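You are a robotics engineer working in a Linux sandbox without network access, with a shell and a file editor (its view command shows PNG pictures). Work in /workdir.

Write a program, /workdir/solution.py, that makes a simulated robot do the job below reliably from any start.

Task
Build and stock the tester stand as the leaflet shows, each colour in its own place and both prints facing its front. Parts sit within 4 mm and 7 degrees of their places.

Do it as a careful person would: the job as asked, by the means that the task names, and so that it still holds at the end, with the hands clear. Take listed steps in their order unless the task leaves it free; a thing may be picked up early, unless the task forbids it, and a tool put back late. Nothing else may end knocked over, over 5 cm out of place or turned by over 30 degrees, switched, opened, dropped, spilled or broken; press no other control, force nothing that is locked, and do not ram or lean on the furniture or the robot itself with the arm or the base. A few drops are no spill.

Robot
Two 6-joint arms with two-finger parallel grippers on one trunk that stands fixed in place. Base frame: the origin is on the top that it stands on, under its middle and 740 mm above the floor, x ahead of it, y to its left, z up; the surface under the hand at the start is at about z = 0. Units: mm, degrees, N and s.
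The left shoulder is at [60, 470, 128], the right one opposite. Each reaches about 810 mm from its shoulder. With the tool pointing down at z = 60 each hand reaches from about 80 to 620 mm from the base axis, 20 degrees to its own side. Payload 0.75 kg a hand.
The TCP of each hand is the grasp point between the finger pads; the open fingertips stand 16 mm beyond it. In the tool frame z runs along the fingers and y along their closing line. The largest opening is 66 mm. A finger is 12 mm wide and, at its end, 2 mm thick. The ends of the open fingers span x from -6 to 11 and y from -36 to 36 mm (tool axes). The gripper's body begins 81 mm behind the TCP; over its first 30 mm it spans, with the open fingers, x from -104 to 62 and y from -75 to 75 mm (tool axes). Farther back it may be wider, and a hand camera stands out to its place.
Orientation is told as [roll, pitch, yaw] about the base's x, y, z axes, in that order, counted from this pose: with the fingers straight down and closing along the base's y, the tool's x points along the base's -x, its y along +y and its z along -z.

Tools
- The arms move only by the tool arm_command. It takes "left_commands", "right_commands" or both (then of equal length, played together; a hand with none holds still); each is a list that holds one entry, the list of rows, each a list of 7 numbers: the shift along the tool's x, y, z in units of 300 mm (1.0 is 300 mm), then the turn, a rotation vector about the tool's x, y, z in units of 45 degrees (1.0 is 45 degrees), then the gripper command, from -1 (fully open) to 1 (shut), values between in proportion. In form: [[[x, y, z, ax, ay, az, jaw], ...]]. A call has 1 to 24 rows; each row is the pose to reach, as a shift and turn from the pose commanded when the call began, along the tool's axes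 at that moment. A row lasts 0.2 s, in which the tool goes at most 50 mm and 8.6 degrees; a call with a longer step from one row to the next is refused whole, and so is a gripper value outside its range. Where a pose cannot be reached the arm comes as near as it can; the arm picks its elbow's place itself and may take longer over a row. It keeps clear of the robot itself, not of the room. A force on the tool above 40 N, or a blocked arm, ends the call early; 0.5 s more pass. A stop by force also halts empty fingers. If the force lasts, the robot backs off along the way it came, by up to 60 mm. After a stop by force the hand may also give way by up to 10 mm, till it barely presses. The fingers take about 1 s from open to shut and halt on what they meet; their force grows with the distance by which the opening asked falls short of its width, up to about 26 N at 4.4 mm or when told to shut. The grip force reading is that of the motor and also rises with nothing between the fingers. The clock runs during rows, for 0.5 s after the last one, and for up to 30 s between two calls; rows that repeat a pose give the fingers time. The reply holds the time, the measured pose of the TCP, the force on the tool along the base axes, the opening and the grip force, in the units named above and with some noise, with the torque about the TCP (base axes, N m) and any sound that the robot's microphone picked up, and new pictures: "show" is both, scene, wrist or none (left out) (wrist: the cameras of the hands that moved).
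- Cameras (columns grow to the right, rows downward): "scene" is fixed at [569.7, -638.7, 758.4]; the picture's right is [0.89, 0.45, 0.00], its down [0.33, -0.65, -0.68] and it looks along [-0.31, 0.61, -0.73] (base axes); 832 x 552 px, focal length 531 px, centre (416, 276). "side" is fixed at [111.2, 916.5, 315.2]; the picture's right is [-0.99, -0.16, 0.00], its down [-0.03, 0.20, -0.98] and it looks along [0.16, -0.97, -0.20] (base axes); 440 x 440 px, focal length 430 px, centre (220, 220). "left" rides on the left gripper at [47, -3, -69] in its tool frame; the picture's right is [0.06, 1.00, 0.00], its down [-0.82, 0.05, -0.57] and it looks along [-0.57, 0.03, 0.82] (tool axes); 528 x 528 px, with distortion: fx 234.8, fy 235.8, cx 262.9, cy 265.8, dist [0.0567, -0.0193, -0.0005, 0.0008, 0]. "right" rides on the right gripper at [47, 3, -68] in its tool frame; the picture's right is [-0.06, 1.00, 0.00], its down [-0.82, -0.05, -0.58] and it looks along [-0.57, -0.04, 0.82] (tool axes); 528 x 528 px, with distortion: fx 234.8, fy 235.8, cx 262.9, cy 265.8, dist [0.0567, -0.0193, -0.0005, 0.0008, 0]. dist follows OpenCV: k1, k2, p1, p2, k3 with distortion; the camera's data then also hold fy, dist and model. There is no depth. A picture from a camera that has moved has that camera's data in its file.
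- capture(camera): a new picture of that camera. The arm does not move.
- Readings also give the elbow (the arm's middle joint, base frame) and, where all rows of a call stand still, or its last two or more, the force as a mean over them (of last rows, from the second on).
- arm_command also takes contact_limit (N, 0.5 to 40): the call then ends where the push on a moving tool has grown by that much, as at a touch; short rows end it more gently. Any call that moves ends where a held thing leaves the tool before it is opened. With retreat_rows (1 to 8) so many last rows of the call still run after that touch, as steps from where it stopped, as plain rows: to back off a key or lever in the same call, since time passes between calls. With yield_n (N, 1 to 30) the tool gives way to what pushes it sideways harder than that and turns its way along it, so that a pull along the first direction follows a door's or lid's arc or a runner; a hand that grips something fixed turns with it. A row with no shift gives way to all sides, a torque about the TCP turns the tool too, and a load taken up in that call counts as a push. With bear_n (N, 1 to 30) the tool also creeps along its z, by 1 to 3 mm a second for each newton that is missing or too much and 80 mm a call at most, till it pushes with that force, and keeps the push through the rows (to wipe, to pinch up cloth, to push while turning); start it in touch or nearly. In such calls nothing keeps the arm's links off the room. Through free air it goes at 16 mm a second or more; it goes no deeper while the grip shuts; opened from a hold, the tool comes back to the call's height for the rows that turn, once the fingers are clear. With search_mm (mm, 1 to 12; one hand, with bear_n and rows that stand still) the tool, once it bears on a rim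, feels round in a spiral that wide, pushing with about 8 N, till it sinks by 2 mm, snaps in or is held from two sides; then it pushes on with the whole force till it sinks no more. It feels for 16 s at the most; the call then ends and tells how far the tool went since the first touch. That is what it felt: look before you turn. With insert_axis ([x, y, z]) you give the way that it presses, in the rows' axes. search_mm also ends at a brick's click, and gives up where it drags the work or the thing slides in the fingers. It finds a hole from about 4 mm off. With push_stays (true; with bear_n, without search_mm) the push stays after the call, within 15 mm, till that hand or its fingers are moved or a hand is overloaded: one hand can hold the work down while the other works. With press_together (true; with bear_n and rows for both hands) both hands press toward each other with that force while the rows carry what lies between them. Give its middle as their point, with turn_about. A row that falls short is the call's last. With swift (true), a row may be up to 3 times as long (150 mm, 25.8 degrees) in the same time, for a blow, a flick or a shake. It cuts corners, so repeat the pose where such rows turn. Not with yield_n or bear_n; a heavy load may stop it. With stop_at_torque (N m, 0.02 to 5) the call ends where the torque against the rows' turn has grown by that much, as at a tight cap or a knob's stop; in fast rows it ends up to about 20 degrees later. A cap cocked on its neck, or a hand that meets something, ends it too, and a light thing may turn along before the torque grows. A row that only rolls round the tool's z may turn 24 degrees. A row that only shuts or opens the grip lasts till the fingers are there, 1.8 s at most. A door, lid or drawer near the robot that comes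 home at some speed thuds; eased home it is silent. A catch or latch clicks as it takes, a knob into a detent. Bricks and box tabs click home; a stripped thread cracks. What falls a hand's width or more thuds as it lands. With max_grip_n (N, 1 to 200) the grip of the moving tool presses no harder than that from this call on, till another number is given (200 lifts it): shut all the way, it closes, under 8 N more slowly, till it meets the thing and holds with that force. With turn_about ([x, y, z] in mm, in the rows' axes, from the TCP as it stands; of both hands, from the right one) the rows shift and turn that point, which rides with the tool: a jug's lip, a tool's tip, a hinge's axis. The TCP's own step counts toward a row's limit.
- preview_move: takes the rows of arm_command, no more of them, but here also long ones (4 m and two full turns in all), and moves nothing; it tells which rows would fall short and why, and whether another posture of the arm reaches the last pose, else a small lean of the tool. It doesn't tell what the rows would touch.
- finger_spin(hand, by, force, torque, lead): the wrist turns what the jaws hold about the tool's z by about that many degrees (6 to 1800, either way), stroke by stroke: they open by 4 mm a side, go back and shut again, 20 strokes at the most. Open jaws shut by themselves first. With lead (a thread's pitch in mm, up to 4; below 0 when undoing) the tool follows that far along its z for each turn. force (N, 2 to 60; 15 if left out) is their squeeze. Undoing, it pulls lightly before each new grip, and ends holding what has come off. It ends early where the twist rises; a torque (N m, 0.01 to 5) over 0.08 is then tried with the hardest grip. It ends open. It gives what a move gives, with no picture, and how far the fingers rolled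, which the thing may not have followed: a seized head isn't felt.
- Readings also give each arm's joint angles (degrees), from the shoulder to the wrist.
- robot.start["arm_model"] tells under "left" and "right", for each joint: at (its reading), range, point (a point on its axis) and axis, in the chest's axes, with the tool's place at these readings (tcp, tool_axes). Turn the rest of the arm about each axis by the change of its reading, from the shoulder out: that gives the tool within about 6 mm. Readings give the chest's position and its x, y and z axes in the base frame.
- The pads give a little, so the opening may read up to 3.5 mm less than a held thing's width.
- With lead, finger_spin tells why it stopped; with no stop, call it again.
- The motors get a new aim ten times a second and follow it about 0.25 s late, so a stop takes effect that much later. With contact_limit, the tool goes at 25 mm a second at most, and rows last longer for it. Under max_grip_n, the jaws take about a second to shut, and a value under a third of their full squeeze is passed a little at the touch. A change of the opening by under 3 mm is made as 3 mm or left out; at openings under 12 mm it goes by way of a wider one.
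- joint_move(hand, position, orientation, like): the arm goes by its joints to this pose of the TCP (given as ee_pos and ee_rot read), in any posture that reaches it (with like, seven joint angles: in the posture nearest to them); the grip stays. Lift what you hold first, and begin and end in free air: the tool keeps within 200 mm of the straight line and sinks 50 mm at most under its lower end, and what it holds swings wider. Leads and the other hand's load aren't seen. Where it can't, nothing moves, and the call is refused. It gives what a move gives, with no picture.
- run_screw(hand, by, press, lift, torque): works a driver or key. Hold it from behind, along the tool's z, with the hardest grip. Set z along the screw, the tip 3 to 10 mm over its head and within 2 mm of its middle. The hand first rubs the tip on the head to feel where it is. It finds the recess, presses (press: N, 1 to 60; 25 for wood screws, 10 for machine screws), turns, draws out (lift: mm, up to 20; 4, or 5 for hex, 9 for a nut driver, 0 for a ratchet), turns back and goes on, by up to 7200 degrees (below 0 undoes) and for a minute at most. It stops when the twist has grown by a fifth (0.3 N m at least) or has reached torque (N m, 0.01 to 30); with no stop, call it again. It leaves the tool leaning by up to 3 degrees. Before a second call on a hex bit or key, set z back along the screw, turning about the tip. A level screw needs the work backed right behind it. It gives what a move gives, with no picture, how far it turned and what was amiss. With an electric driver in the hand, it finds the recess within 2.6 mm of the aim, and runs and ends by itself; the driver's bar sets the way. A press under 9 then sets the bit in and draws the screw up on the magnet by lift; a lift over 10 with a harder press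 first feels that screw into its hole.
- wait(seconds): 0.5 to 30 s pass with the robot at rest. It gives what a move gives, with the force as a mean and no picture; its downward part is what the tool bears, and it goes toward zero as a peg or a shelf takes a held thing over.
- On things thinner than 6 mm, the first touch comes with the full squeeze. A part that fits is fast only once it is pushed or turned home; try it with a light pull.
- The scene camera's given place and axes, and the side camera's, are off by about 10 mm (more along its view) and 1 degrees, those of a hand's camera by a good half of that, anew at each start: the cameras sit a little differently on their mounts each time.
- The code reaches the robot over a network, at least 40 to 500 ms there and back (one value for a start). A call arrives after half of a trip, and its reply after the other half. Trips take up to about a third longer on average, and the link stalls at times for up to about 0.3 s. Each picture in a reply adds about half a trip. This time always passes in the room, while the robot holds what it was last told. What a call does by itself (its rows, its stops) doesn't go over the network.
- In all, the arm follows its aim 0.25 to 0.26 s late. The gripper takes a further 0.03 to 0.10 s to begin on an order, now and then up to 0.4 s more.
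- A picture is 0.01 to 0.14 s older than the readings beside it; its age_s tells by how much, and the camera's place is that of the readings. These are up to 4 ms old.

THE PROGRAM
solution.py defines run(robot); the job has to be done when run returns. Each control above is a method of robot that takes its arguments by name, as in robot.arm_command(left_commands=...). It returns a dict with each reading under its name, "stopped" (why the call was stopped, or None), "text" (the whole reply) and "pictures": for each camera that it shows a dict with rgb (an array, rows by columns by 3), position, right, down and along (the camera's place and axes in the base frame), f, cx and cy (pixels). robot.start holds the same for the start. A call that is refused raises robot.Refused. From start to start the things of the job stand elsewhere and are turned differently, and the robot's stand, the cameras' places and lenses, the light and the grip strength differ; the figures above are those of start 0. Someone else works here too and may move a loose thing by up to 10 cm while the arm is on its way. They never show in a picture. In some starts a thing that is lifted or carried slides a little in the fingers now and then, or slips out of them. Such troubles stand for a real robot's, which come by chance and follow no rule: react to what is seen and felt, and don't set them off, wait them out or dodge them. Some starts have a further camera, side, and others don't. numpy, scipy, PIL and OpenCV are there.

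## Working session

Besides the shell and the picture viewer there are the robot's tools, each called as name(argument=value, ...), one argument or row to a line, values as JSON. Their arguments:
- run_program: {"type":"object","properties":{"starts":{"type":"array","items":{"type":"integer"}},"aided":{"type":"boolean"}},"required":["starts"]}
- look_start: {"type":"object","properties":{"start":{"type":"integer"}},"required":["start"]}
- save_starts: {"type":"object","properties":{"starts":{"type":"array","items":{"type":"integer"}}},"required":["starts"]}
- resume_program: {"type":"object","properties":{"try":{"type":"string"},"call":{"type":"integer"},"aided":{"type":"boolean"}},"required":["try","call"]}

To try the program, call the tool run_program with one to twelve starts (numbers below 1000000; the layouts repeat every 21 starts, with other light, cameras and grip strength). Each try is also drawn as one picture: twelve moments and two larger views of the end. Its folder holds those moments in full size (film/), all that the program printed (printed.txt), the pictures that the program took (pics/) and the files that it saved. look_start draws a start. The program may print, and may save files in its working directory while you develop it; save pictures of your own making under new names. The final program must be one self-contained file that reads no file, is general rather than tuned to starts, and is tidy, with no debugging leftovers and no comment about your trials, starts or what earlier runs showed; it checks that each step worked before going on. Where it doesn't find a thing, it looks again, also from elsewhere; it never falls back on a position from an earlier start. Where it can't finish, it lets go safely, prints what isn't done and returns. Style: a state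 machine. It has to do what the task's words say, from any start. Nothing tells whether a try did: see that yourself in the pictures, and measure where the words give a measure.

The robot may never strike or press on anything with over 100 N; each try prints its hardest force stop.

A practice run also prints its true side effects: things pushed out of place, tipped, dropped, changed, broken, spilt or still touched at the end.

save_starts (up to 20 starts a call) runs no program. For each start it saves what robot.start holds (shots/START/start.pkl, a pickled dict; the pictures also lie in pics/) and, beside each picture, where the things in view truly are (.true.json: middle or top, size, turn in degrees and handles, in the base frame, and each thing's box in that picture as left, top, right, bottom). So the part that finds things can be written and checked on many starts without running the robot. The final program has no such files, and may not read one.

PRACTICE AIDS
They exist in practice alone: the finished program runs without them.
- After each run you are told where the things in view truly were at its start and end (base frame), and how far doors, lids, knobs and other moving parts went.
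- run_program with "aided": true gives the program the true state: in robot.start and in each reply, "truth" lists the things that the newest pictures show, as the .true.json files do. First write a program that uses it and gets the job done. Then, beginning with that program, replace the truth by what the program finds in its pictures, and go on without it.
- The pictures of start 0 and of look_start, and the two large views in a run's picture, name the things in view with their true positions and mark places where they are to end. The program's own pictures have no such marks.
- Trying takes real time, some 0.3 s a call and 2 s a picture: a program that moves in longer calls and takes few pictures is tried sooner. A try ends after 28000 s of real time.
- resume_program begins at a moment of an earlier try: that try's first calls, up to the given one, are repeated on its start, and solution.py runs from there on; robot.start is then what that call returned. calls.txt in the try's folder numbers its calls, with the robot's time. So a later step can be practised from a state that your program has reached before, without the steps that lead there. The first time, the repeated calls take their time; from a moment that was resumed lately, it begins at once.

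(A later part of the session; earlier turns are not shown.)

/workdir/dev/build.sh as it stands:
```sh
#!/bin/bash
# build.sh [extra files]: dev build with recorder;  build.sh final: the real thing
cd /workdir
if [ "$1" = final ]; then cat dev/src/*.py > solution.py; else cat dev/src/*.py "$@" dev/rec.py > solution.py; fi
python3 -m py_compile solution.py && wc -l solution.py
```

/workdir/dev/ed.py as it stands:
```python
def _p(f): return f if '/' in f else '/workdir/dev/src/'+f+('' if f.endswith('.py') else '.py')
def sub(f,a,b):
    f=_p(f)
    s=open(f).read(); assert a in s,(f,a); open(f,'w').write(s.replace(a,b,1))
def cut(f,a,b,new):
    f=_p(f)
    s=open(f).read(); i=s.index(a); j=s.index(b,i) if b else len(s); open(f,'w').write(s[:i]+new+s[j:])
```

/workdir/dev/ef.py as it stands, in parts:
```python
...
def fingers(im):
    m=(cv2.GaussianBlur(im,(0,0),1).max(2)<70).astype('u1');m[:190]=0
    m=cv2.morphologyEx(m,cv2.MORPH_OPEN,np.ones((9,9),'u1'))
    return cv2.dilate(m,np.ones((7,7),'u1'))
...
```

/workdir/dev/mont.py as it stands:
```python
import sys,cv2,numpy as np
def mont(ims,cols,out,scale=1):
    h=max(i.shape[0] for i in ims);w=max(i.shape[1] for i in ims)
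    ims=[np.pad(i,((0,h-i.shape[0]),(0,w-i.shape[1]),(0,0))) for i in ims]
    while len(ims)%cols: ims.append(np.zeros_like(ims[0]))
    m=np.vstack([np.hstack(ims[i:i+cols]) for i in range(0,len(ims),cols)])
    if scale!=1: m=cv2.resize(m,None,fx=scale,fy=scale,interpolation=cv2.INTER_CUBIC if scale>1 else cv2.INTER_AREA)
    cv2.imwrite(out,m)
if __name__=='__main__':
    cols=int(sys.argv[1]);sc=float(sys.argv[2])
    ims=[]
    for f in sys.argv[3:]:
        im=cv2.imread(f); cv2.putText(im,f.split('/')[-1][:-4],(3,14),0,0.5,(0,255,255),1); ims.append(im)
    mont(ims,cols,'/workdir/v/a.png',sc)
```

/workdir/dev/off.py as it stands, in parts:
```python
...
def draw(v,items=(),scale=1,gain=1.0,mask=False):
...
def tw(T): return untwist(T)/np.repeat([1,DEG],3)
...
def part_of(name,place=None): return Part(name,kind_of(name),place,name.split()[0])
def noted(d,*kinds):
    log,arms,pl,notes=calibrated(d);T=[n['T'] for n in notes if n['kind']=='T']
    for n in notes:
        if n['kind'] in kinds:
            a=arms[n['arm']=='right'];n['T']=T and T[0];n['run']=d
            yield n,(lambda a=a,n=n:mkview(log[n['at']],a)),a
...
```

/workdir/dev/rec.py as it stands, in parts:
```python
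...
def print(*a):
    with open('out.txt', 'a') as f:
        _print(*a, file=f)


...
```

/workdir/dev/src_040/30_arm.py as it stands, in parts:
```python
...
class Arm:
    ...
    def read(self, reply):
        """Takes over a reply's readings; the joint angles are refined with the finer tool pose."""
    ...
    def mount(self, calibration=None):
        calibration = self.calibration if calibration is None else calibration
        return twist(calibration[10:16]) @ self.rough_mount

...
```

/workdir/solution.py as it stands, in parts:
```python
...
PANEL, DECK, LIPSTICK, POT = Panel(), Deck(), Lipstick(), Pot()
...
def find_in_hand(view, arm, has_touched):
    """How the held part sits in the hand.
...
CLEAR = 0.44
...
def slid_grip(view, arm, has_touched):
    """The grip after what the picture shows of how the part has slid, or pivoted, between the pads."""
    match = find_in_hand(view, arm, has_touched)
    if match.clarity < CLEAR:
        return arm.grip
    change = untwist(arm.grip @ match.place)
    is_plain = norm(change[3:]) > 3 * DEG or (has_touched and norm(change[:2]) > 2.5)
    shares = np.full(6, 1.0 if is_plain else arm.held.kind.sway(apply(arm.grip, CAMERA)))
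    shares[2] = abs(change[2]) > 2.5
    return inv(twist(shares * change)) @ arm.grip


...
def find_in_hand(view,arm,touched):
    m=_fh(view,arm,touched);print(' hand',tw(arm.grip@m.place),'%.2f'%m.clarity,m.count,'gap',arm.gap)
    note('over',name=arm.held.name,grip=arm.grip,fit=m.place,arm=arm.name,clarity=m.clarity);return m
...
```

```bash
cd /workdir && grep -B3 -A14 "carry: the" runs/040_start175/out.txt | cut -c1-130; echo; grep -B6 -A14 "carry: the" runs/040_start182/out.txt | cut -c1-130; echo; grep -B8 -A9 "insert: the" runs/040_start177/out.txt | cut -c1-130
```

```text
 pre [ 0.11 -0.12 -0.42 -0.05] 0.68 168
 pre [-0.04  0.14 -0.54  0.01] 0.61 152
 grasp gap 55.1 [ 0.78 -0.24  0.04]
carry: the right arm was stopped: stopped in row 5 (right hand): the held thing left the tool; the commanded pose is now the measu
 lost 4 (array([ 455.3, -194.8,   17. ]), array([ 0., -0.,  1.])) []
search call 145 []
== lipstick deck right cost 0.1 tilt 0 [ 0.  0. -5.] seat call 145
 pre [ 0.34  0.03 -0.45  0.05] 0.73 169
 pre [-0.23  0.   -0.49  0.03] 0.70 155
 pre [-0.02 -0.2  -0.37  0.22] 0.66 139
 grasp gap 55.1 [-1.05 -0.38 -0.17]
 hand [ 0.04  0.08 -0.41 -0.06 -0.39 -0.34] 0.53 166 gap 55.1
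 plinth [ 0.22  0.43 -0.68  0.33  0.02 -0.26] 0.78 125
 hand [ 0.07 -0.01 -0.33  0.2  -0.13 -0.15] 0.56 166 gap 55.1
 plinth [ 0.21 -0.02 -0.31  0.31 -0.14  0.03] 0.75 110
 hover 5 calls [-0.78 -0.12 18.39  0.63  0.26  0.13] mouth [0. 0.]
 sink 5.7(0.5,-0.3) 0.2(-0.6,0.7) 0.2(-1.2,0.5)
 plinth [ 1.14  0.43  0.05 -0.01 -0.01  0.1 ] 0.86 268

 hand [-0.39 -1.02 -2.17 -0.81  0.89  0.02] 0.72 43 gap 38.3
== yellow balm pot left cost 0.2 tilt 0 [ 0.  0. 15.] seat call 423
 pre [ 0.41 -1.21  0.49  0.  ] 0.78 60
 pre [ 0.11  0.2   0.51 -0.  ] 0.76 60
 pre [ 0.03  0.12  0.37 -0.  ] 0.74 54
 grasp gap 38.3 [1.28 1.26 0.2 ]
carry: the left arm was stopped: stopped in row 7 (left hand): the held thing left the tool; the commanded pose is now the measure
 lost 4 (array([212.3, 144. ,  30. ]), array([0., 0., 1.])) []
search call 448 []
== yellow balm pot left cost 0.4 tilt 10 [ 0.  0. 15.] seat call 448
 pre [-0.83  0.45  0.42 -0.  ] 0.76 60
 pre [0.03 0.33 0.59 0.  ] 0.76 60
 pre [ 0.25 -0.56  0.36  0.01] 0.72 55
 grasp gap 38.0 [-0.05 -0.85 -0.43]
 hand [-0.11 -0.43  0.45 -0.99 -0.02 -0.02] 0.76 44 gap 38.0
 plinth [-2.62  0.38  0.33  0.17  0.16  0.43] 0.75 237
 hand [ 0.02 -0.15  0.47 -0.53 -0.17  0.01] 0.71 43 gap 38.0
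 plinth [ 0.29 -0.13  0.39  0.3   0.21  0.04] 0.74 212
 hover 4 calls [ 1.37 -1.75 13.25 -1.28 -0.52 -0.21] mouth [0. 0.]
 sink 0.1(-0.3,1.4) -0.2(0.7,-0.3)
 plinth [-0.68  0.74  0.17  0.05 -0.04 -0.08] 0.80 343

 pre [-0.03  0.04 -0.45  0.  ] 0.57 54
 grasp gap 38.4 [0.78 0.55 0.53]
 hand [-0.17  0.21 -4.08  0.21 -0.06  0.03] 0.41 42 gap 38.4
 plinth [ 0.13  0.14  0.24  0.07 -0.35 -0.13] 0.71 160
 hand [-0.22 -0.03 -3.48 -0.01 -0.    0.01] 0.32 42 gap 38.4
 plinth [-0.54  0.29 -0.2   0.36 -0.03  0.06] 0.65 156
 hover 10 calls [ 2.21 -0.25 13.25 -0.08 -0.75  0.21] mouth [-0.  0.]
 sink 4.1(0.7,-0.4) 4.1(1.0,-0.2) 4.1(1.3,-0.4) 4.1(1.5,-0.4) 4.2(1.5,-0.4)
insert: the green balm pot has stopped 4 mm above its seat
 hand [-0.1   0.15 -4.28  0.14 -0.07  0.02] 0.44 42 gap 38.4
 plinth [ 0.35 -0.13  0.07 -0.01 -0.29 -0.05] 0.64 163
 hand [-0.04  0.1  -4.   -0.03 -0.    0.01] 0.33 43 gap 38.4
 plinth [-0.21  0.05  0.16  0.35 -0.35  0.03] 0.64 153
 hover 4 calls [ 1.62 -0.33 13.67 -0.06 -0.63 -0.17] mouth [0. 0.]
 sink 4.5(-0.3,-0.3) 4.2(1.2,-0.1) 4.5(1.2,-0.4) 4.2(1.3,-0.2) 4.3(1.3,-0.3)
insert: the green balm pot has stopped 4 mm above its seat
 hand [-0.07  0.2  -4.15  0.27 -0.21  0.02] 0.47 42 gap 38.4
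 plinth [ 0.24 -0.17  0.29 -0.01 -0.35  0.02] 0.64 164
 hand [ 0.03 -0.12 -0.26 -0.1   0.03 -0.01] 0.38 42 gap 38.4
 plinth [-0.22  0.1  -0.89  0.33  0.17 -0.08] 0.67 160
 hover 5 calls [ 1.13  0.06 12.58 -0.37 -0.92  0.07] mouth [-0.  0.]
 sink 4.8(-1.0,-0.2) 4.5(-0.7,-0.3) 4.3(0.6,0.3) 0.6(0.9,0.3) 0.4(1.1,0.5)
 plinth [ 0.86  2.99 -0.79 -0.04  0.03 -0.51] 0.75 167
 seated [ 0.93 -0.22  0.51  2.58  0.06  0.  ] 0.49 60
== yellow balm pot right cost 0.1 tilt 0 [ 0.  0. 15.] seat call 403
```

```bash
cd /workdir && cat > dev/t_potslide.py <<'E'
exec(open('/workdir/dev/off.py').read())
ims=[]
for d,nm in (('runs/040_start177','green balm pot'),('runs/039_start161','green balm pot'),('runs/040_start177','yellow balm pot')):
    for n,mk,a in list(x for x in noted(d,'over') if x[0]['name']==nm)[:2]:
        v=mk();p=part_of(nm)
        ims.append(draw(v,[(p.edges,n['fit'],a.mount())],2)[250:850,230:830]);print(n['clarity'],tw(n['grip']@n['fit']),n['grip'][2,:3])
cv2.imwrite('/tmp/a.png',cv2.resize(np.vstack([np.hstack(ims[::2]),np.hstack(ims[1::2])]),None,fx=.75,fy=.75,interpolation=cv2.INTER_AREA))
E
python dev/t_potslide.py
```

```text
0.40842673148753933 [-0.17  0.21 -4.08  0.21 -0.06  0.03] [ 0.01  0.   -1.  ]
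0.31943728617381273 [-0.22 -0.03 -3.48 -0.01 -0.    0.01] [ 0.01  0.   -1.  ]
0.4399041083888922 [ 0.5  -0.05 -5.74  0.07 -0.09  0.04] [-0.  0. -1.]
0.3818826364962024 [ 0.17 -0.07 -5.36  0.09  0.    0.01] [-0.  0. -1.]
0.555465775336861 [ 0.14 -0.05  0.07 -0.32  0.32  0.  ] [-0.  0. -1.]
0.5035620840860996 [ 0.38 -0.12  0.37 -0.29  0.11  0.  ] [ 0. -0. -1.]
```

View /tmp/a.png

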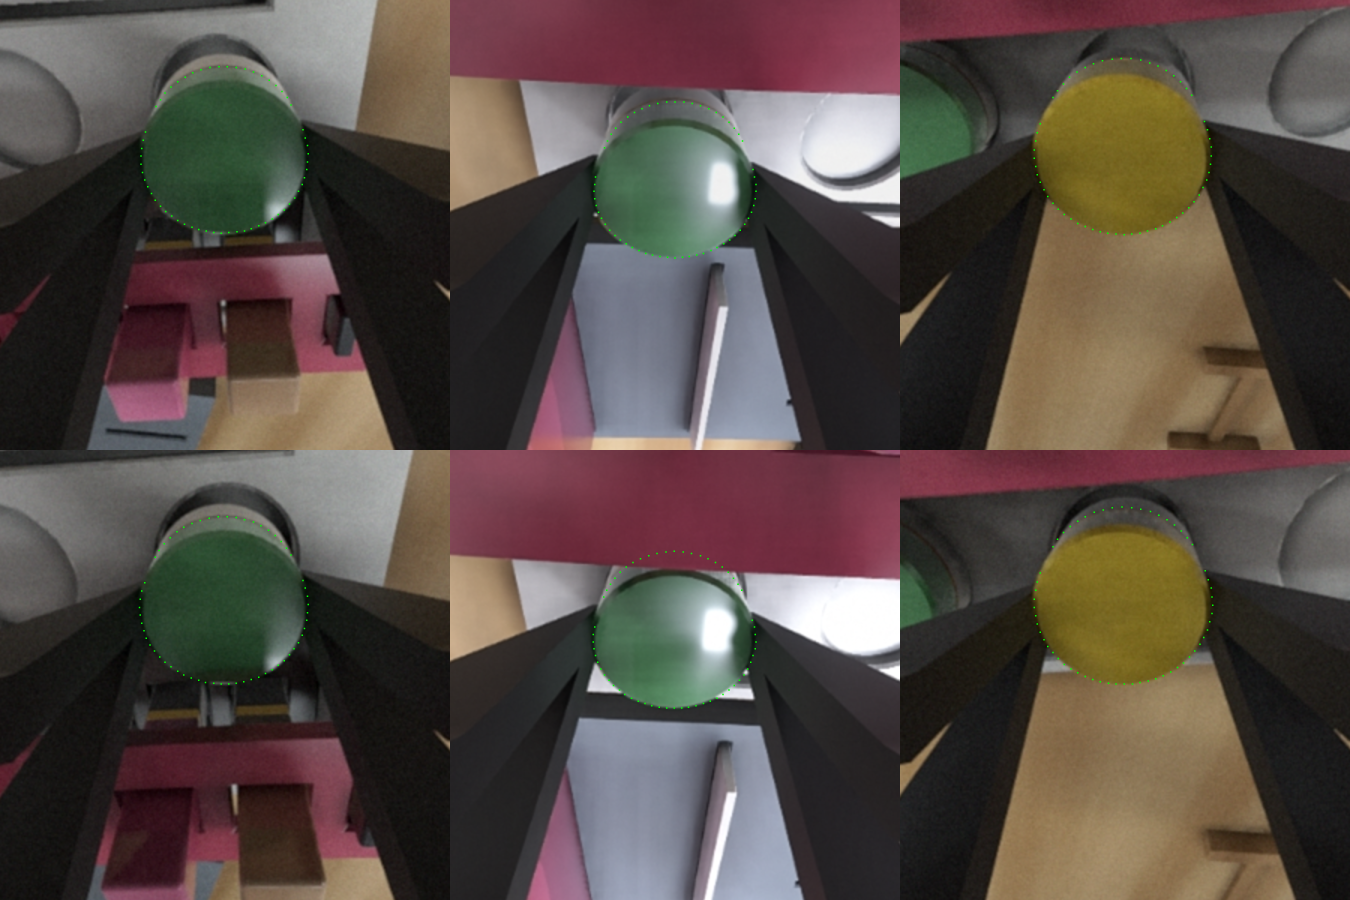

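```bash
cd /workdir && python - <<'E'
import glob,re
from collections import defaultdict
n=defaultdict(int);low=defaultdict(list)
for f in sorted(glob.glob('runs/0[34]*/out.txt')+glob.glob('runs/02[4-7]*/out.txt')):
    cur=None
    for l in open(f):
        if l.startswith('=='): cur=[k for k in('panel','deck','lipstick','pot','header','strip') if k in l][0]
        m=re.match(r' hand \[(.*)\] (\S+) (\d+)',l)
        if m:
            v=[float(x) for x in m[1].split()];c=float(m[2]);n[cur]+=1
            if c<0.44: low[cur].append((c,round(v[2],1),round(v[0],1),f[5:8]+f[14:17]))
for k in n:
    print(k,n[k],len(low[k]),'small',sum(abs(x[1])<2.5 for x in low[k]));print('   ',[x for x in low[k] if abs(x[1])>=2.5 or abs(x[2])>2])
E
```

```text
panel 448 0 small 0
    []
deck 210 0 small 0
    []
lipstick 1153 0 small 0
    []
pot 592 30 small 26
    [(0.38, -5.4, 0.2, '039161'), (0.41, -4.1, -0.2, '040177'), (0.32, -3.5, -0.2, '040177'), (0.33, -4.0, -0.0, '040177')]
header 195 1 small 0
    [(0.32, 3.9, -1.2, '024108')]
strip 228 3 small 3
    []
```

```bash
cd /workdir && python - <<'E'
exec(open('dev/ed.py').read())
sub('80_transfer','''    match = find_in_hand(view, arm, has_touched)
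    if match.clarity < CLEAR:
''','''    match = find_in_hand(view, arm, has_touched)
    # A pot's glossy lid stands out but faintly against the fingers.
    if match.clarity < CLEAR - 0.15 * (arm.held.kind is POT):
''')
E
dev/build.sh final; rm -rf dev/src_041; cp -r dev/src dev/src_041; awk 'length>120' solution.py | wc -l; grep -n "print(\|open(\|pickle\|truth\|import " solution.py | cut -c1-130; sed -n 1,22p solution.py; python -m pyflakes solution.py 2>&1 | head; grep -n "#" solution.py | grep -v "# ----" | cut -c1-150
```

```text
2665 solution.py
0
8:import enum
9:import functools
10:import itertools
12:import cv2
13:import numpy as np
14:from scipy.ndimage import gaussian_filter, map_coordinates
15:from scipy.optimize import least_squares, linear_sum_assignment
16:from scipy.spatial.transform import Rotation
2265:                print("%s: %s" % (state.name.lower().replace("_", " "), setback))
2658:                    print("finish: %s" % setback)
2660:        print("Not done: %s." % ", ".join(undone) if undone else "The tester stand is built and stocked.")
"""Builds and stocks the tester stand as its leaflet shows.

The arms first learn their true poses from views of the plinth. Then the hand cameras read the leaflet and find the
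parts, by fitting edge models to their pictures. Each part is taken, aimed, put in and checked in the leaflet's order.
`Job`, at the end of this file, is the state machine. Lengths are in mm; a pose is a 4 x 4 matrix.
"""

import enum
import functools
import itertools

import cv2
import numpy as np
from scipy.ndimage import gaussian_filter, map_coordinates
from scipy.optimize import least_squares, linear_sum_assignment
from scipy.spatial.transform import Rotation

DEG = np.pi / 180
UP = np.array([0.0, 0.0, 1.0])
TOOL_DOWN = np.diag([-1.0, 1.0, -1.0])


python3.13: No module named pyflakes
258:    # By how much an aim has to lead each joint: against its load, and against its friction, which grows with the load.
262:    # The calibration: joint offsets, joint sag under load, the camera's mount and the arm's stand.
464:# One finger in the tool frame, its y counted from the pad: the corners of its blade and of its root.
548:# An edge sample is a row: point, tangent, the way into the surface, colour contrast, weight.
866:# Plinth frame: origin under its middle, x along the lipstick row, -y toward its front.
867:# Every part has its origin in the middle of its underside and the plinth's axes when it is in its place.
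883:# Rack frame: origin under its middle, x from the side panels toward the header card.
890:# Leaflet frame: origin at the middle of its foot, x away from the reader.
965:    # How deep the part sinks into its place.
967:    # How far above its place it may seem to stop, by the arm's readings, and still be let go.
969:    # How near to the middle of its opening it is brought, along its x, y and z.
971:    # By how much it may have pivoted between the pads when it has met something.
973:    # Where it is held for a look at its opening, if it hides that from the camera when it is right above it.
1103:        # Seen from its side, the jar shows as well as the lid.
1127:            # Where the foot of a tall card is shows only to a camera beyond one of its ends.
1151:            # Its back may lie in shadow.
1156:            # Seen edge-on, only its ends tell where the card is within its own plane.
1737:# Until the parts and the leaflet have been found, the arms keep clear of all the room where they might be.
2044:    # A lipstick or a pot that lies is better stood up first: the hand that has picked it up sees little of the stand.
2060:    # A pot's glossy lid stands out but faintly against the fingers.
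2239:# Where a part is aimed, from the middle of its opening, in each further attempt to put it in.
2335:        # The beige lipstick looks much like the table, so it is looked for when the others no longer mislead.
2438:        # A part that lies, or is seen from low down, may mirror its surroundings and then shows other contrasts.
2458:        # The pads centre the part between them, but do not shift it along their faces.
2624:            # It has dropped out a moment before the arm could stop, so a little way back toward where it came from.
```

run_program(
  starts=[184,185,186,187,188,189,190,191,192,193,194,195],
)

```text
start 184: the program ran to its end; ended at 1028 s after 458 calls; force stops 0; side effects: none; picture: runs/041_start184/film.png
truly, at the start (base frame, mm): tester plinth middle [288.0, 5.0, 11.0], turned -87.0 degrees; side panel middle [266.0, 290.0, 38.0], turned -90.0 degrees; side panel middle [266.0, 210.0, 38.0], turned -90.0 degrees; header card middle [431.0, 250.0, 72.0], turned -90.0 degrees; front strip middle [356.0, 250.0, 22.0], turned -90.0 degrees; lipstick deck middle [428.0, -225.0, 17.0], turned -94.0 degrees; beige lipstick middle [195.0, -323.0, 37.0], turned 148.0 degrees; pink lipstick middle [267.0, -282.0, 37.0], turned 91.0 degrees; orange lipstick middle [299.0, -339.0, 37.0], turned 54.0 degrees; red lipstick middle [443.0, -74.0, 37.0], turned -167.0 degrees; purple lipstick middle [229.0, -220.0, 37.0], turned -161.0 degrees; brown lipstick middle [583.0, -262.0, 37.0], turned 78.0 degrees; green balm pot middle [243.0, -162.0, 14.0], turned 106.0 degrees; yellow balm pot middle [460.0, -410.0, 14.0], turned 24.0 degrees; blue balm pot middle [304.0, -201.0, 14.0], turned -177.0 degrees; wooden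 rest middle [428.0, -225.0, 7.0], turned -94.0 degrees
truly, at the end (base frame, mm): tester plinth middle [289.0, 11.0, 11.0], turned -87.0 degrees; side panel middle [302.0, 116.0, 40.0], turned -87.0 degrees; side panel middle [312.0, -92.0, 40.0], turned 93.0 degrees; header card middle [353.0, 14.0, 74.0], turned -87.0 degrees; front strip middle [221.0, 8.0, 30.0], turned -87.0 degrees; lipstick deck middle [307.0, 12.0, 65.0], turned -87.0 degrees; beige lipstick middle [303.0, 89.0, 54.0], turned -177.0 degrees; pink lipstick middle [305.0, 59.0, 54.0], turned 3.0 degrees; orange lipstick middle [307.0, 28.0, 54.0], turned 92.0 degrees; red lipstick middle [308.0, -3.0, 54.0], turned 92.0 degrees; purple lipstick middle [310.0, -34.0, 54.0], turned -178.0 degrees; brown lipstick middle [311.0, -64.0, 54.0], turned -87.0 degrees; green balm pot middle [248.0, 78.0, 30.0], turned 33.0 degrees; yellow balm pot middle [252.0, 10.0, 30.0], turned 118.0 degrees; blue balm pot middle [255.0, -58.0, 30.0], turned -145.0 degrees; round overcap middle [256.0, 527.0, 15.0], turned -90.0 degrees
The tester stand is built and stocked.

start 185: the program ran to its end; ended at 1350 s after 493 calls; force stops 0; side effects: none; picture: runs/041_start185/film.png
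truly, at the start (base frame, mm): tester plinth middle [292.0, 41.0, 11.0], turned -92.0 degrees; side panel middle [266.0, 340.0, 38.0], turned -90.0 degrees; side panel middle [266.0, 260.0, 38.0], turned -90.0 degrees; header card middle [431.0, 300.0, 72.0], turned -90.0 degrees; front strip middle [356.0, 300.0, 22.0], turned -90.0 degrees; lipstick deck middle [460.0, -141.0, 17.0], turned -95.0 degrees; beige lipstick middle [388.0, -257.0, 37.0], turned -119.0 degrees; pink lipstick middle [434.0, -316.0, 37.0], turned -148.0 degrees; orange lipstick middle [277.0, -286.0, 37.0], turned 58.0 degrees; red lipstick middle [362.0, -192.0, 37.0], turned -91.0 degrees; purple lipstick middle [108.0, -96.0, 37.0], turned 150.0 degrees; brown lipstick middle [106.0, -52.0, 37.0], turned 118.0 degrees; green balm pot middle [120.0, -288.0, 14.0], turned -41.0 degrees; yellow balm pot middle [291.0, -166.0, 14.0], turned 42.0 degrees; blue balm pot middle [259.0, -349.0, 14.0], turned 34.0 degrees; wooden rest middle [460.0, -141.0, 7.0], turned -95.0 degrees
truly, at the end (base frame, mm): tester plinth middle [292.0, 41.0, 11.0], turned -92.0 degrees; side panel middle [314.0, 144.0, 40.0], turned -92.0 degrees; side panel middle [307.0, -64.0, 40.0], turned 88.0 degrees; header card middle [359.0, 39.0, 74.0], turned -92.0 degrees; front strip middle [224.0, 43.0, 30.0], turned -92.0 degrees; lipstick deck middle [311.0, 41.0, 65.0], turned 88.0 degrees; beige lipstick middle [314.0, 118.0, 54.0], turned 88.0 degrees; pink lipstick middle [312.0, 87.0, 54.0], turned -92.0 degrees; orange lipstick middle [311.0, 57.0, 54.0], turned 178.0 degrees; red lipstick middle [310.0, 25.0, 54.0], turned 88.0 degrees; purple lipstick middle [309.0, -5.0, 54.0], turned 178.0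 degrees; brown lipstick middle [307.0, -36.0, 54.0], turned -92.0 degrees; green balm pot middle [257.0, 111.0, 30.0], turned 31.0 degrees; yellow balm pot middle [254.0, 43.0, 30.0], turned 84.0 degrees; blue balm pot middle [252.0, -25.0, 30.0], turned 92.0 degrees; round overcap middle [256.0, 577.0, 15.0], turned -90.0 degrees
The tester stand is built and stocked.

start 186: the program ran to its end; ended at 1130 s after 510 calls; force stops 0; side effects: none; picture: runs/041_start186/film.png
truly, at the start (base frame, mm): tester plinth middle [311.0, 40.0, 11.0], turned -90.0 degrees; side panel middle [266.0, 340.0, 38.0], turned -90.0 degrees; side panel middle [266.0, 260.0, 38.0], turned -90.0 degrees; header card middle [431.0, 300.0, 72.0], turned -90.0 degrees; front strip middle [356.0, 300.0, 22.0], turned -90.0 degrees; lipstick deck middle [443.0, -190.0, 17.0], turned -94.0 degrees; beige lipstick middle [202.0, -73.0, 37.0], turned 81.0 degrees; pink lipstick middle [244.0, -309.0, 37.0], turned -147.0 degrees; orange lipstick middle [199.0, 16.0, 37.0], turned -112.0 degrees; red lipstick middle [404.0, -369.0, 37.0], turned 66.0 degrees; purple lipstick middle [467.0, -13.0, 37.0], turned 46.0 degrees; brown lipstick middle [465.0, 146.0, 37.0], turned -47.0 degrees; green balm pot middle [537.0, -259.0, 14.0], turned 48.0 degrees; yellow balm pot middle [183.0, -302.0, 14.0], turned -16.0 degrees; blue balm pot middle [141.0, -103.0, 14.0], turned 44.0 degrees; wooden rest middle [443.0, -190.0, 7.0], turned -94.0 degrees
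truly, at the end (base frame, mm): tester plinth middle [312.0, 39.0, 11.0], turned -90.0 degrees; side panel middle [330.0, 143.0, 40.0], turned -90.0 degrees; side panel middle [330.0, -65.0, 40.0], turned 90.0 degrees; header card middle [378.0, 38.0, 74.0], turned -90.0 degrees; front strip middle [244.0, 39.0, 30.0], turned -90.0 degrees; lipstick deck middle [330.0, 39.0, 65.0], turned 90.0 degrees; beige lipstick middle [329.0, 116.0, 54.0], turned 90.0 degrees; pink lipstick middle [330.0, 86.0, 54.0], turned -90.0 degrees; orange lipstick middle [330.0, 54.0, 54.0], turned -90.0 degrees; red lipstick middle [330.0, 23.0, 54.0], turned -90.0 degrees; purple lipstick middle [330.0, -7.0, 54.0], turned 90.0 degrees; brown lipstick middle [330.0, -39.0, 54.0], turned -180.0 degrees; green balm pot middle [274.0, 108.0, 30.0], turned 49.0 degrees; yellow balm pot middle [274.0, 40.0, 30.0], turned 17.0 degrees; blue balm pot middle [274.0, -28.0, 30.0], turned 28.0 degrees; round overcap middle [256.0, 577.0, 15.0], turned -90.0 degrees
carry: the right arm was stopped: stopped in row 7 (right hand): the held thing left the tool; the commanded pose is now the measured one
The tester stand is built and stocked.

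start 187: the program ran to its end; ended at 1258 s after 509 calls; force stops 0; side effects: none; picture: runs/041_start187/film.png
truly, at the start (base frame, mm): tester plinth middle [258.0, 54.0, 11.0], turned 93.0 degrees; side panel middle [216.0, 340.0, 38.0], turned -90.0 degrees; side panel middle [216.0, 260.0, 38.0], turned -90.0 degrees; header card middle [381.0, 300.0, 72.0], turned -90.0 degrees; front strip middle [306.0, 300.0, 22.0], turned -90.0 degrees; lipstick deck middle [409.0, -214.0, 17.0], turned -78.0 degrees; beige lipstick middle [324.0, -120.0, 37.0], turned 147.0 degrees; pink lipstick middle [410.0, 71.0, 37.0], turned -100.0 degrees; orange lipstick middle [116.0, 43.0, 37.0], turned -13.0 degrees; red lipstick middle [437.0, 11.0, 37.0], turned 56.0 degrees; purple lipstick middle [378.0, -31.0, 37.0], turned -38.0 degrees; brown lipstick middle [306.0, -261.0, 37.0], turned -13.0 degrees; green balm pot middle [117.0, -23.0, 14.0], turned -159.0 degrees; yellow balm pot middle [105.0, -308.0, 14.0], turned 45.0 degrees; blue balm pot middle [257.0, -345.0, 14.0], turned -134.0 degrees; wooden rest middle [409.0, -214.0, 7.0], turned -78.0 degrees
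truly, at the end (base frame, mm): tester plinth middle [253.0, 53.0, 11.0], turned 96.0 degrees; side panel middle [226.0, 155.0, 40.0], turned -85.0 degrees; side panel middle [246.0, -52.0, 40.0], turned -84.0 degrees; header card middle [192.0, 47.0, 74.0], turned 96.0 degrees; front strip middle [321.0, 59.0, 30.0], turned 96.0 degrees; lipstick deck middle [236.0, 51.0, 65.0], turned -84.0 degrees; beige lipstick middle [243.0, -26.0, 54.0], turned -172.0 degrees; pink lipstick middle [240.0, 5.0, 54.0], turned 98.0 degrees; orange lipstick middle [237.0, 36.0, 54.0], turned -83.0 degrees; red lipstick middle [235.0, 66.0, 54.0], turned 7.0 degrees; purple lipstick middle [231.0, 97.0, 54.0], turned -83.0 degrees; brown lipstick middle [228.0, 128.0, 54.0], turned -84.0 degrees; green balm pot middle [298.0, -10.0, 30.0], turned -108.0 degrees; yellow balm pot middle [292.0, 57.0, 30.0], turned -57.0 degrees; blue balm pot middle [285.0, 124.0, 30.0], turned -129.0 degrees; round overcap middle [262.0, 581.0, 15.0], turned -90.0 degrees
The tester stand is built and stocked.

start 188: the program ran to its end; ended at 1416 s after 536 calls; force stops 0; side effects: none; picture: runs/041_start188/film.png
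truly, at the start (base frame, mm): tester plinth middle [363.0, 11.0, 11.0], turned -86.0 degrees; side panel middle [216.0, 290.0, 38.0], turned -90.0 degrees; side panel middle [216.0, 210.0, 38.0], turned -90.0 degrees; header card middle [381.0, 250.0, 72.0], turned -90.0 degrees; front strip middle [306.0, 250.0, 22.0], turned -90.0 degrees; lipstick deck middle [401.0, -245.0, 17.0], turned -90.0 degrees; beige lipstick middle [286.0, -282.0, 37.0], turned 87.0 degrees; pink lipstick middle [202.0, -17.0, 37.0], turned 46.0 degrees; orange lipstick middle [250.0, 22.0, 37.0], turned 37.0 degrees; red lipstick middle [7.0, -235.0, 37.0], turned 173.0 degrees; purple lipstick middle [240.0, -127.0, 37.0], turned -3.0 degrees; brown lipstick middle [193.0, -303.0, 37.0], turned 50.0 degrees; green balm pot middle [232.0, -379.0, 14.0], turned -53.0 degrees; yellow balm pot middle [195.0, -180.0, 14.0], turned 108.0 degrees; blue balm pot middle [326.0, -360.0, 14.0], turned 153.0 degrees; gold pump middle [407.0, 610.0, 51.0], turned -90.0 degrees
truly, at the end (base frame, mm): tester plinth middle [363.0, 11.0, 11.0], turned -86.0 degrees; side panel middle [374.0, 115.0, 40.0], turned 94.0 degrees; side panel middle [388.0, -92.0, 40.0], turned 94.0 degrees; header card middle [429.0, 15.0, 74.0], turned -86.0 degrees; front strip middle [295.0, 6.0, 30.0], turned -86.0 degrees; lipstick deck middle [381.0, 12.0, 65.0], turned 94.0 degrees; beige lipstick middle [376.0, 89.0, 54.0], turned 4.0 degrees; pink lipstick middle [378.0, 59.0, 54.0], turned -86.0 degrees; orange lipstick middle [380.0, 27.0, 54.0], turned -86.0 degrees; red lipstick middle [382.0, -3.0, 54.0], turned -176.0 degrees; purple lipstick middle [384.0, -34.0, 54.0], turned 94.0 degrees;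 brown lipstick middle [387.0, -66.0, 54.0], turned 4.0 degrees; green balm pot middle [320.0, 76.0, 30.0], turned 172.0 degrees; yellow balm pot middle [325.0, 9.0, 30.0], turned 111.0 degrees; blue balm pot middle [330.0, -59.0, 30.0], turned -143.0 degrees; wooden rest middle [401.0, -245.0, 7.0], turned -90.0 degrees
insert: the header card has not found its slot
The tester stand is built and stocked.

start 189: the program ran to its end; ended at 1330 s after 590 calls; force stops 0; side effects: none; picture: runs/041_start189/film.png
truly, at the start (base frame, mm): tester plinth middle [319.0, 80.0, 11.0], turned 166.0 degrees; side panel middle [266.0, 340.0, 38.0], turned -90.0 degrees; side panel middle [266.0, 260.0, 38.0], turned -90.0 degrees; header card middle [431.0, 300.0, 72.0], turned -90.0 degrees; front strip middle [356.0, 300.0, 22.0], turned -90.0 degrees; lipstick deck middle [430.0, -257.0, 17.0], turned -105.0 degrees; beige lipstick middle [410.0, -76.0, 37.0], turned 106.0 degrees; pink lipstick middle [154.0, -94.0, 37.0], turned -122.0 degrees; orange lipstick middle [129.0, -136.0, 37.0], turned -53.0 degrees; red lipstick middle [88.0, -274.0, 37.0], turned -135.0 degrees; purple lipstick middle [69.0, -180.0, 37.0], turned -110.0 degrees; brown lipstick middle [221.0, -180.0, 37.0], turned 126.0 degrees; green balm pot middle [584.0, -211.0, 14.0], turned -85.0 degrees; yellow balm pot middle [258.0, -325.0, 14.0], turned 178.0 degrees; blue balm pot middle [314.0, -121.0, 14.0], turned -85.0 degrees; wooden rest middle [430.0, -257.0, 7.0], turned -105.0 degrees
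truly, at the end (base frame, mm): tester plinth middle [326.0, 79.0, 11.0], turned 167.0 degrees; side panel middle [220.0, 86.0, 40.0], turned 167.0 degrees; side panel middle [423.0, 38.0, 40.0], turned 167.0 degrees; header card middle [311.0, 17.0, 74.0], turned 167.0 degrees; front strip middle [342.0, 145.0, 30.0], turned 167.0 degrees; lipstick deck middle [322.0, 62.0, 65.0], turned -13.0 degrees; beige lipstick middle [398.0, 44.0, 54.0], turned 167.0 degrees; pink lipstick middle [367.0, 52.0, 54.0], turned 167.0 degrees; orange lipstick middle [337.0, 59.0, 54.0], turned -103.0 degrees; red lipstick middle [307.0, 66.0, 54.0], turned -13.0 degrees; purple lipstick middle [276.0, 73.0, 54.0], turned 167.0 degrees; brown lipstick middle [247.0, 79.0, 54.0], turned 167.0 degrees; green balm pot middle [400.0, 100.0, 30.0], turned -30.0 degrees; yellow balm pot middle [334.0, 117.0, 30.0], turned 61.0 degrees; blue balm pot middle [268.0, 131.0, 30.0], turned -97.0 degrees; round overcap middle [256.0, 577.0, 15.0], turned -90.0 degrees
survey: not found yet: red lipstick
grasp: the left arm was stopped: stopped in row 8 (left hand): the held thing left the tool; the commanded pose is now the measured one
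The tester stand is built and stocked.

start 190: the program ran to its end; ended at 1082 s after 485 calls; force stops 0; side effects: none; picture: runs/041_start190/film.png
truly, at the start (base frame, mm): tester plinth middle [275.0, 40.0, 11.0], turned -13.0 degrees; side panel middle [166.0, 340.0, 38.0], turned -90.0 degrees; side panel middle [166.0, 260.0, 38.0], turned -90.0 degrees; header card middle [331.0, 300.0, 72.0], turned -90.0 degrees; front strip middle [256.0, 300.0, 22.0], turned -90.0 degrees; lipstick deck middle [361.0, -197.0, 17.0], turned -89.0 degrees; beige lipstick middle [188.0, -279.0, 37.0], turned 98.0 degrees; pink lipstick middle [278.0, -224.0, 37.0], turned -51.0 degrees; orange lipstick middle [227.0, -307.0, 37.0], turned 58.0 degrees; red lipstick middle [103.0, 58.0, 37.0], turned 70.0 degrees; purple lipstick middle [71.0, -131.0, 37.0], turned -102.0 degrees; brown lipstick middle [162.0, -88.0, 37.0], turned 88.0 degrees; green balm pot middle [454.0, -348.0, 14.0], turned 123.0 degrees; yellow balm pot middle [141.0, -186.0, 14.0], turned -1.0 degrees; blue balm pot middle [309.0, -386.0, 14.0], turned -37.0 degrees; wooden rest middle [361.0, -197.0, 7.0], turned -89.0 degrees
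truly, at the end (base frame, mm): tester plinth middle [275.0, 41.0, 11.0], turned -13.0 degrees; side panel middle [381.0, 34.0, 40.0], turned -13.0 degrees; side panel middle [178.0, 82.0, 40.0], turned -13.0 degrees; header card middle [290.0, 103.0, 74.0], turned -13.0 degrees; front strip middle [260.0, -26.0, 30.0], turned -13.0 degrees; lipstick deck middle [280.0, 58.0, 65.0], turned -14.0 degrees; beige lipstick middle [205.0, 76.0, 54.0], turned -103.0 degrees; pink lipstick middle [235.0, 69.0, 54.0], turned -13.0 degrees; orange lipstick middle [265.0, 62.0, 54.0], turned -14.0 degrees; red lipstick middle [295.0, 54.0, 54.0], turned 76.0 degrees; purple lipstick middle [325.0, 48.0, 54.0], turned 76.0 degrees; brown lipstick middle [355.0, 39.0, 54.0], turned 167.0 degrees; green balm pot middle [200.0, 20.0, 30.0], turned -175.0 degrees; yellow balm pot middle [267.0, 4.0, 30.0], turned 1.0 degrees; blue balm pot middle [333.0, -12.0, 30.0], turned -80.0 degrees; round overcap middle [268.0, 582.0, 15.0], turned -90.0 degrees
The tester stand is built and stocked.

start 191: the program ran to its end; ended at 1153 s after 438 calls; force stops 0; side effects: none; picture: runs/041_start191/film.png
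truly, at the start (base frame, mm): tester plinth middle [329.0, 58.0, 11.0], turned -94.0 degrees; side panel middle [266.0, 340.0, 38.0], turned -90.0 degrees; side panel middle [266.0, 260.0, 38.0], turned -90.0 degrees; header card middle [431.0, 300.0, 72.0], turned -90.0 degrees; front strip middle [356.0, 300.0, 22.0], turned -90.0 degrees; lipstick deck middle [438.0, -210.0, 17.0], turned -91.0 degrees; beige lipstick middle [442.0, 26.0, 37.0], turned -160.0 degrees; pink lipstick middle [143.0, 142.0, 37.0], turned 25.0 degrees; orange lipstick middle [215.0, 165.0, 37.0], turned 22.0 degrees; red lipstick middle [477.0, 148.0, 37.0], turned 103.0 degrees; purple lipstick middle [286.0, -135.0, 37.0], turned 88.0 degrees; brown lipstick middle [159.0, 40.0, 37.0], turned -118.0 degrees; green balm pot middle [304.0, -327.0, 14.0], turned -167.0 degrees; yellow balm pot middle [515.0, -366.0, 14.0], turned 15.0 degrees; blue balm pot middle [292.0, -396.0, 14.0], turned -65.0 degrees; wooden rest middle [438.0, -210.0, 7.0], turned -91.0 degrees
truly, at the end (base frame, mm): tester plinth middle [329.0, 57.0, 11.0], turned -94.0 degrees; side panel middle [354.0, 159.0, 40.0], turned -94.0 degrees; side panel middle [340.0, -48.0, 40.0], turned 86.0 degrees; header card middle [393.0, 53.0, 74.0], turned -94.0 degrees; front strip middle [261.0, 62.0, 30.0], turned -94.0 degrees; lipstick deck middle [347.0, 55.0, 65.0], turned 86.0 degrees; beige lipstick middle [353.0, 132.0, 54.0], turned -4.0 degrees; pink lipstick middle [351.0, 101.0, 54.0], turned 86.0 degrees; orange lipstick middle [349.0, 70.0, 54.0], turned 86.0 degrees; red lipstick middle [346.0, 39.0, 54.0], turned 86.0 degrees; purple lipstick middle [344.0, 10.0, 54.0], turned 86.0 degrees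; brown lipstick middle [342.0, -21.0, 54.0], turned -4.0 degrees; green balm pot middle [296.0, 127.0, 30.0], turned 72.0 degrees; yellow balm pot middle [291.0, 60.0, 30.0], turned -6.0 degrees; blue balm pot middle [287.0, -9.0, 30.0], turned -143.0 degrees; round overcap middle [256.0, 577.0, 15.0], turned -90.0 degrees
The tester stand is built and stocked.

start 192: the program ran to its end; ended at 1132 s after 496 calls; force stops 0; side effects: none; picture: runs/041_start192/film.png
truly, at the start (base frame, mm): tester plinth middle [360.0, -1.0, 11.0], turned -19.0 degrees; side panel middle [266.0, 290.0, 38.0], turned -90.0 degrees; side panel middle [266.0, 210.0, 38.0], turned -90.0 degrees; header card middle [431.0, 250.0, 72.0], turned -90.0 degrees; front strip middle [356.0, 250.0, 22.0], turned -90.0 degrees; lipstick deck middle [454.0, -267.0, 17.0], turned -85.0 degrees; beige lipstick middle [345.0, -189.0, 37.0], turned -158.0 degrees; pink lipstick middle [298.0, -274.0, 37.0], turned -11.0 degrees; orange lipstick middle [238.0, -468.0, 37.0], turned -129.0 degrees; red lipstick middle [174.0, 37.0, 37.0], turned -169.0 degrees; purple lipstick middle [294.0, -156.0, 37.0], turned 98.0 degrees; brown lipstick middle [119.0, -155.0, 37.0], turned -173.0 degrees; green balm pot middle [550.0, -425.0, 14.0], turned -110.0 degrees; yellow balm pot middle [288.0, -220.0, 14.0], turned 116.0 degrees; blue balm pot middle [241.0, -317.0, 14.0], turned -65.0 degrees; wooden rest middle [454.0, -267.0, 7.0], turned -85.0 degrees
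truly, at the end (base frame, mm): tester plinth middle [362.0, 1.0, 11.0], turned -19.0 degrees; side panel middle [270.0, 52.0, 40.0], turned -19.0 degrees; side panel middle [466.0, -16.0, 40.0], turned -19.0 degrees; header card middle [382.0, 59.0, 74.0], turned -19.0 degrees; front strip middle [340.0, -63.0, 30.0], turned -19.0 degrees; lipstick deck middle [368.0, 18.0, 65.0], turned -19.0 degrees; beige lipstick middle [295.0, 44.0, 54.0], turned -109.0 degrees; pink lipstick middle [324.0, 34.0, 54.0], turned 161.0 degrees; orange lipstick middle [354.0, 24.0, 54.0], turned -19.0 degrees; red lipstick middle [383.0, 12.0, 54.0], turned -109.0 degrees; purple lipstick middle [412.0, 2.0, 54.0], turned 161.0 degrees; brown lipstick middle [442.0, -8.0, 54.0], turned -109.0 degrees; green balm pot middle [286.0, -12.0, 30.0], turned -54.0 degrees; yellow balm pot middle [350.0, -34.0, 30.0], turned 142.0 degrees; blue balm pot middle [415.0, -56.0, 30.0], turned -39.0 degrees; round overcap middle [256.0, 527.0, 15.0], turned -90.0 degrees
approach: the yellow balm pot is not where it was
The tester stand is built and stocked.

start 193: the program ran to its end; ended at 1108 s after 482 calls; force stops 0; side effects: none; picture: runs/041_start193/film.png
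truly, at the start (base frame, mm): tester plinth middle [161.0, 20.0, 11.0], turned 82.0 degrees; side panel middle [216.0, 340.0, 38.0], turned -90.0 degrees; side panel middle [216.0, 260.0, 38.0], turned -90.0 degrees; header card middle [381.0, 300.0, 72.0], turned -90.0 degrees; front strip middle [306.0, 300.0, 22.0], turned -90.0 degrees; lipstick deck middle [375.0, -210.0, 17.0], turned -88.0 degrees; beige lipstick middle [488.0, -399.0, 37.0], turned 58.0 degrees; pink lipstick middle [160.0, -195.0, 37.0], turned -90.0 degrees; orange lipstick middle [299.0, 32.0, 37.0], turned 29.0 degrees; red lipstick middle [178.0, -241.0, 37.0], turned -101.0 degrees; purple lipstick middle [159.0, -337.0, 37.0], turned 145.0 degrees; brown lipstick middle [300.0, -149.0, 37.0], turned 28.0 degrees; green balm pot middle [58.0, -190.0, 14.0], turned 25.0 degrees; yellow balm pot middle [317.0, -405.0, 14.0], turned -136.0 degrees; blue balm pot middle [280.0, -258.0, 14.0], turned 106.0 degrees; leaflet middle [574.0, 24.0, 133.0], turned -87.0 degrees
truly, at the end (base frame, mm): tester plinth middle [161.0, 22.0, 11.0], turned 82.0 degrees; side panel middle [157.0, 128.0, 40.0], turned -98.0 degrees; side panel middle [129.0, -79.0, 40.0], turned 82.0 degrees; header card middle [98.0, 30.0, 74.0], turned 82.0 degrees; front strip middle [228.0, 12.0, 30.0], turned 82.0 degrees; lipstick deck middle [143.0, 24.0, 65.0], turned 82.0 degrees; beige lipstick middle [133.0, -52.0, 54.0], turned 172.0 degrees; pink lipstick middle [137.0, -21.0, 54.0], turned -98.0 degrees; orange lipstick middle [140.0, 9.0, 54.0], turned 82.0 degrees; red lipstick middle [146.0, 40.0, 54.0], turned 172.0 degrees; purple lipstick middle [150.0, 71.0, 54.0], turned -98.0 degrees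; brown lipstick middle [155.0, 102.0, 54.0], turned 82.0 degrees; green balm pot middle [189.0, -50.0, 30.0], turned -147.0 degrees; yellow balm pot middle [199.0, 17.0, 30.0], turned -68.0 degrees; blue balm pot middle [208.0, 85.0, 30.0], turned 112.0 degrees; round overcap middle [374.0, 581.0, 15.0], turned -90.0 degrees
The tester stand is built and stocked.

start 194: the program ran to its end; ended at 2786 s after 984 calls; force stops 0; side effects: none; picture: runs/041_start194/film.png
truly, at the start (base frame, mm): tester plinth middle [311.0, -60.0, 11.0], turned -90.0 degrees; side panel middle [266.0, 240.0, 38.0], turned -90.0 degrees; side panel middle [266.0, 160.0, 38.0], turned -90.0 degrees; header card middle [431.0, 200.0, 72.0], turned -90.0 degrees; front strip middle [356.0, 200.0, 22.0], turned -90.0 degrees; lipstick deck middle [375.0, -333.0, 17.0], turned -95.0 degrees; beige lipstick middle [214.0, -206.0, 37.0], turned -44.0 degrees; pink lipstick middle [114.0, -195.0, 37.0], turned -171.0 degrees; orange lipstick middle [443.0, -135.0, 37.0], turned 106.0 degrees; red lipstick middle [262.0, -207.0, 37.0], turned -162.0 degrees; purple lipstick middle [430.0, -88.0, 37.0], turned 154.0 degrees; brown lipstick middle [533.0, -419.0, 37.0], turned -178.0 degrees; green balm pot middle [364.0, -527.0, 14.0], turned 20.0 degrees; yellow balm pot middle [214.0, -411.0, 14.0], turned -77.0 degrees; blue balm pot middle [283.0, -280.0, 14.0], turned -173.0 degrees; wooden rest middle [375.0, -333.0, 7.0], turned -95.0 degrees
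truly, at the end (base frame, mm): tester plinth middle [311.0, -59.0, 11.0], turned -90.0 degrees; side panel middle [329.0, 45.0, 40.0], turned -90.0 degrees; side panel middle [329.0, -163.0, 40.0], turned 90.0 degrees; header card middle [431.0, 200.0, 72.0], turned -90.0 degrees; front strip middle [356.0, 200.0, 22.0], turned -90.0 degrees; lipstick deck middle [330.0, -59.0, 65.0], turned 90.0 degrees; beige lipstick middle [330.0, 19.0, 54.0], turned 0.0 degrees; pink lipstick middle [330.0, -12.0, 54.0], turned -180.0 degrees; orange lipstick middle [330.0, -43.0, 54.0], turned -180.0 degrees; red lipstick middle [330.0, -74.0, 54.0], turned -90.0 degrees; purple lipstick middle [330.0, -105.0, 54.0], turned -90.0 degrees; brown lipstick middle [330.0, -136.0, 54.0], turned 0.0 degrees; green balm pot middle [340.0, -579.0, 14.0], turned 23.0 degrees; yellow balm pot middle [214.0, -411.0, 14.0], turned -77.0 degrees; blue balm pot middle [283.0, -280.0, 14.0], turned -173.0 degrees; gold pump middle [265.0, 560.0, 51.0], turned -90.0 degrees
approach: the green balm pot is not where it was
search: the green balm pot is not to be found
search: the green balm pot is not to be found
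search: the green balm pot is not to be found
search: the green balm pot is not to be found
search: the green balm pot is not to be found
search: the green balm pot is not to be found
search: the green balm pot is not to be found
search: the green balm pot is not to be found
search: the green balm pot is not to be found
search: the green balm pot is not to be found
Not done: green balm pot, yellow balm pot, blue balm pot, header card, front strip.

start 195: the program ran to its end; ended at 1209 s after 504 calls; force stops 0; side effects: none; picture: runs/041_start195/film.png
truly, at the start (base frame, mm): tester plinth middle [308.0, -66.0, 11.0], turned -86.0 degrees; side panel middle [266.0, 240.0, 38.0], turned -90.0 degrees; side panel middle [266.0, 160.0, 38.0], turned -90.0 degrees; header card middle [431.0, 200.0, 72.0], turned -90.0 degrees; front strip middle [356.0, 200.0, 22.0], turned -90.0 degrees; lipstick deck middle [450.0, -330.0, 17.0], turned -86.0 degrees; beige lipstick middle [452.0, 7.0, 37.0], turned 70.0 degrees; pink lipstick middle [261.0, -401.0, 37.0], turned -177.0 degrees; orange lipstick middle [201.0, -409.0, 37.0], turned -147.0 degrees; red lipstick middle [373.0, -216.0, 37.0], turned 22.0 degrees; purple lipstick middle [100.0, -216.0, 37.0], turned -4.0 degrees; brown lipstick middle [150.0, -21.0, 37.0], turned 15.0 degrees; green balm pot middle [470.0, -75.0, 14.0], turned 171.0 degrees; yellow balm pot middle [173.0, -181.0, 14.0], turned 28.0 degrees; blue balm pot middle [258.0, -260.0, 14.0], turned 130.0 degrees; wooden rest middle [450.0, -330.0, 7.0], turned -86.0 degrees
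truly, at the end (base frame, mm): tester plinth middle [308.0, -66.0, 11.0], turned -86.0 degrees; side panel middle [320.0, 39.0, 40.0], turned -86.0 degrees; side panel middle [333.0, -168.0, 40.0], turned 94.0 degrees; header card middle [372.0, -62.0, 74.0], turned -86.0 degrees; front strip middle [241.0, -71.0, 30.0], turned -86.0 degrees; lipstick deck middle [326.0, -64.0, 65.0], turned 94.0 degrees; beige lipstick middle [322.0, 13.0, 54.0], turned 94.0 degrees; pink lipstick middle [324.0, -18.0, 54.0], turned 4.0 degrees; orange lipstick middle [325.0, -49.0, 54.0], turned 4.0 degrees; red lipstick middle [328.0, -80.0, 54.0], turned -176.0 degrees; purple lipstick middle [330.0, -111.0, 54.0], turned -86.0 degrees; brown lipstick middle [332.0, -141.0, 54.0], turned -176.0 degrees; green balm pot middle [266.0, 0.0, 30.0], turned 100.0 degrees; yellow balm pot middle [271.0, -68.0, 30.0], turned -28.0 degrees; blue balm pot middle [276.0, -136.0, 30.0], turned 150.0 degrees; gold pump middle [265.0, 560.0, 51.0], turned -90.0 degrees
The tester stand is built and stocked.
```

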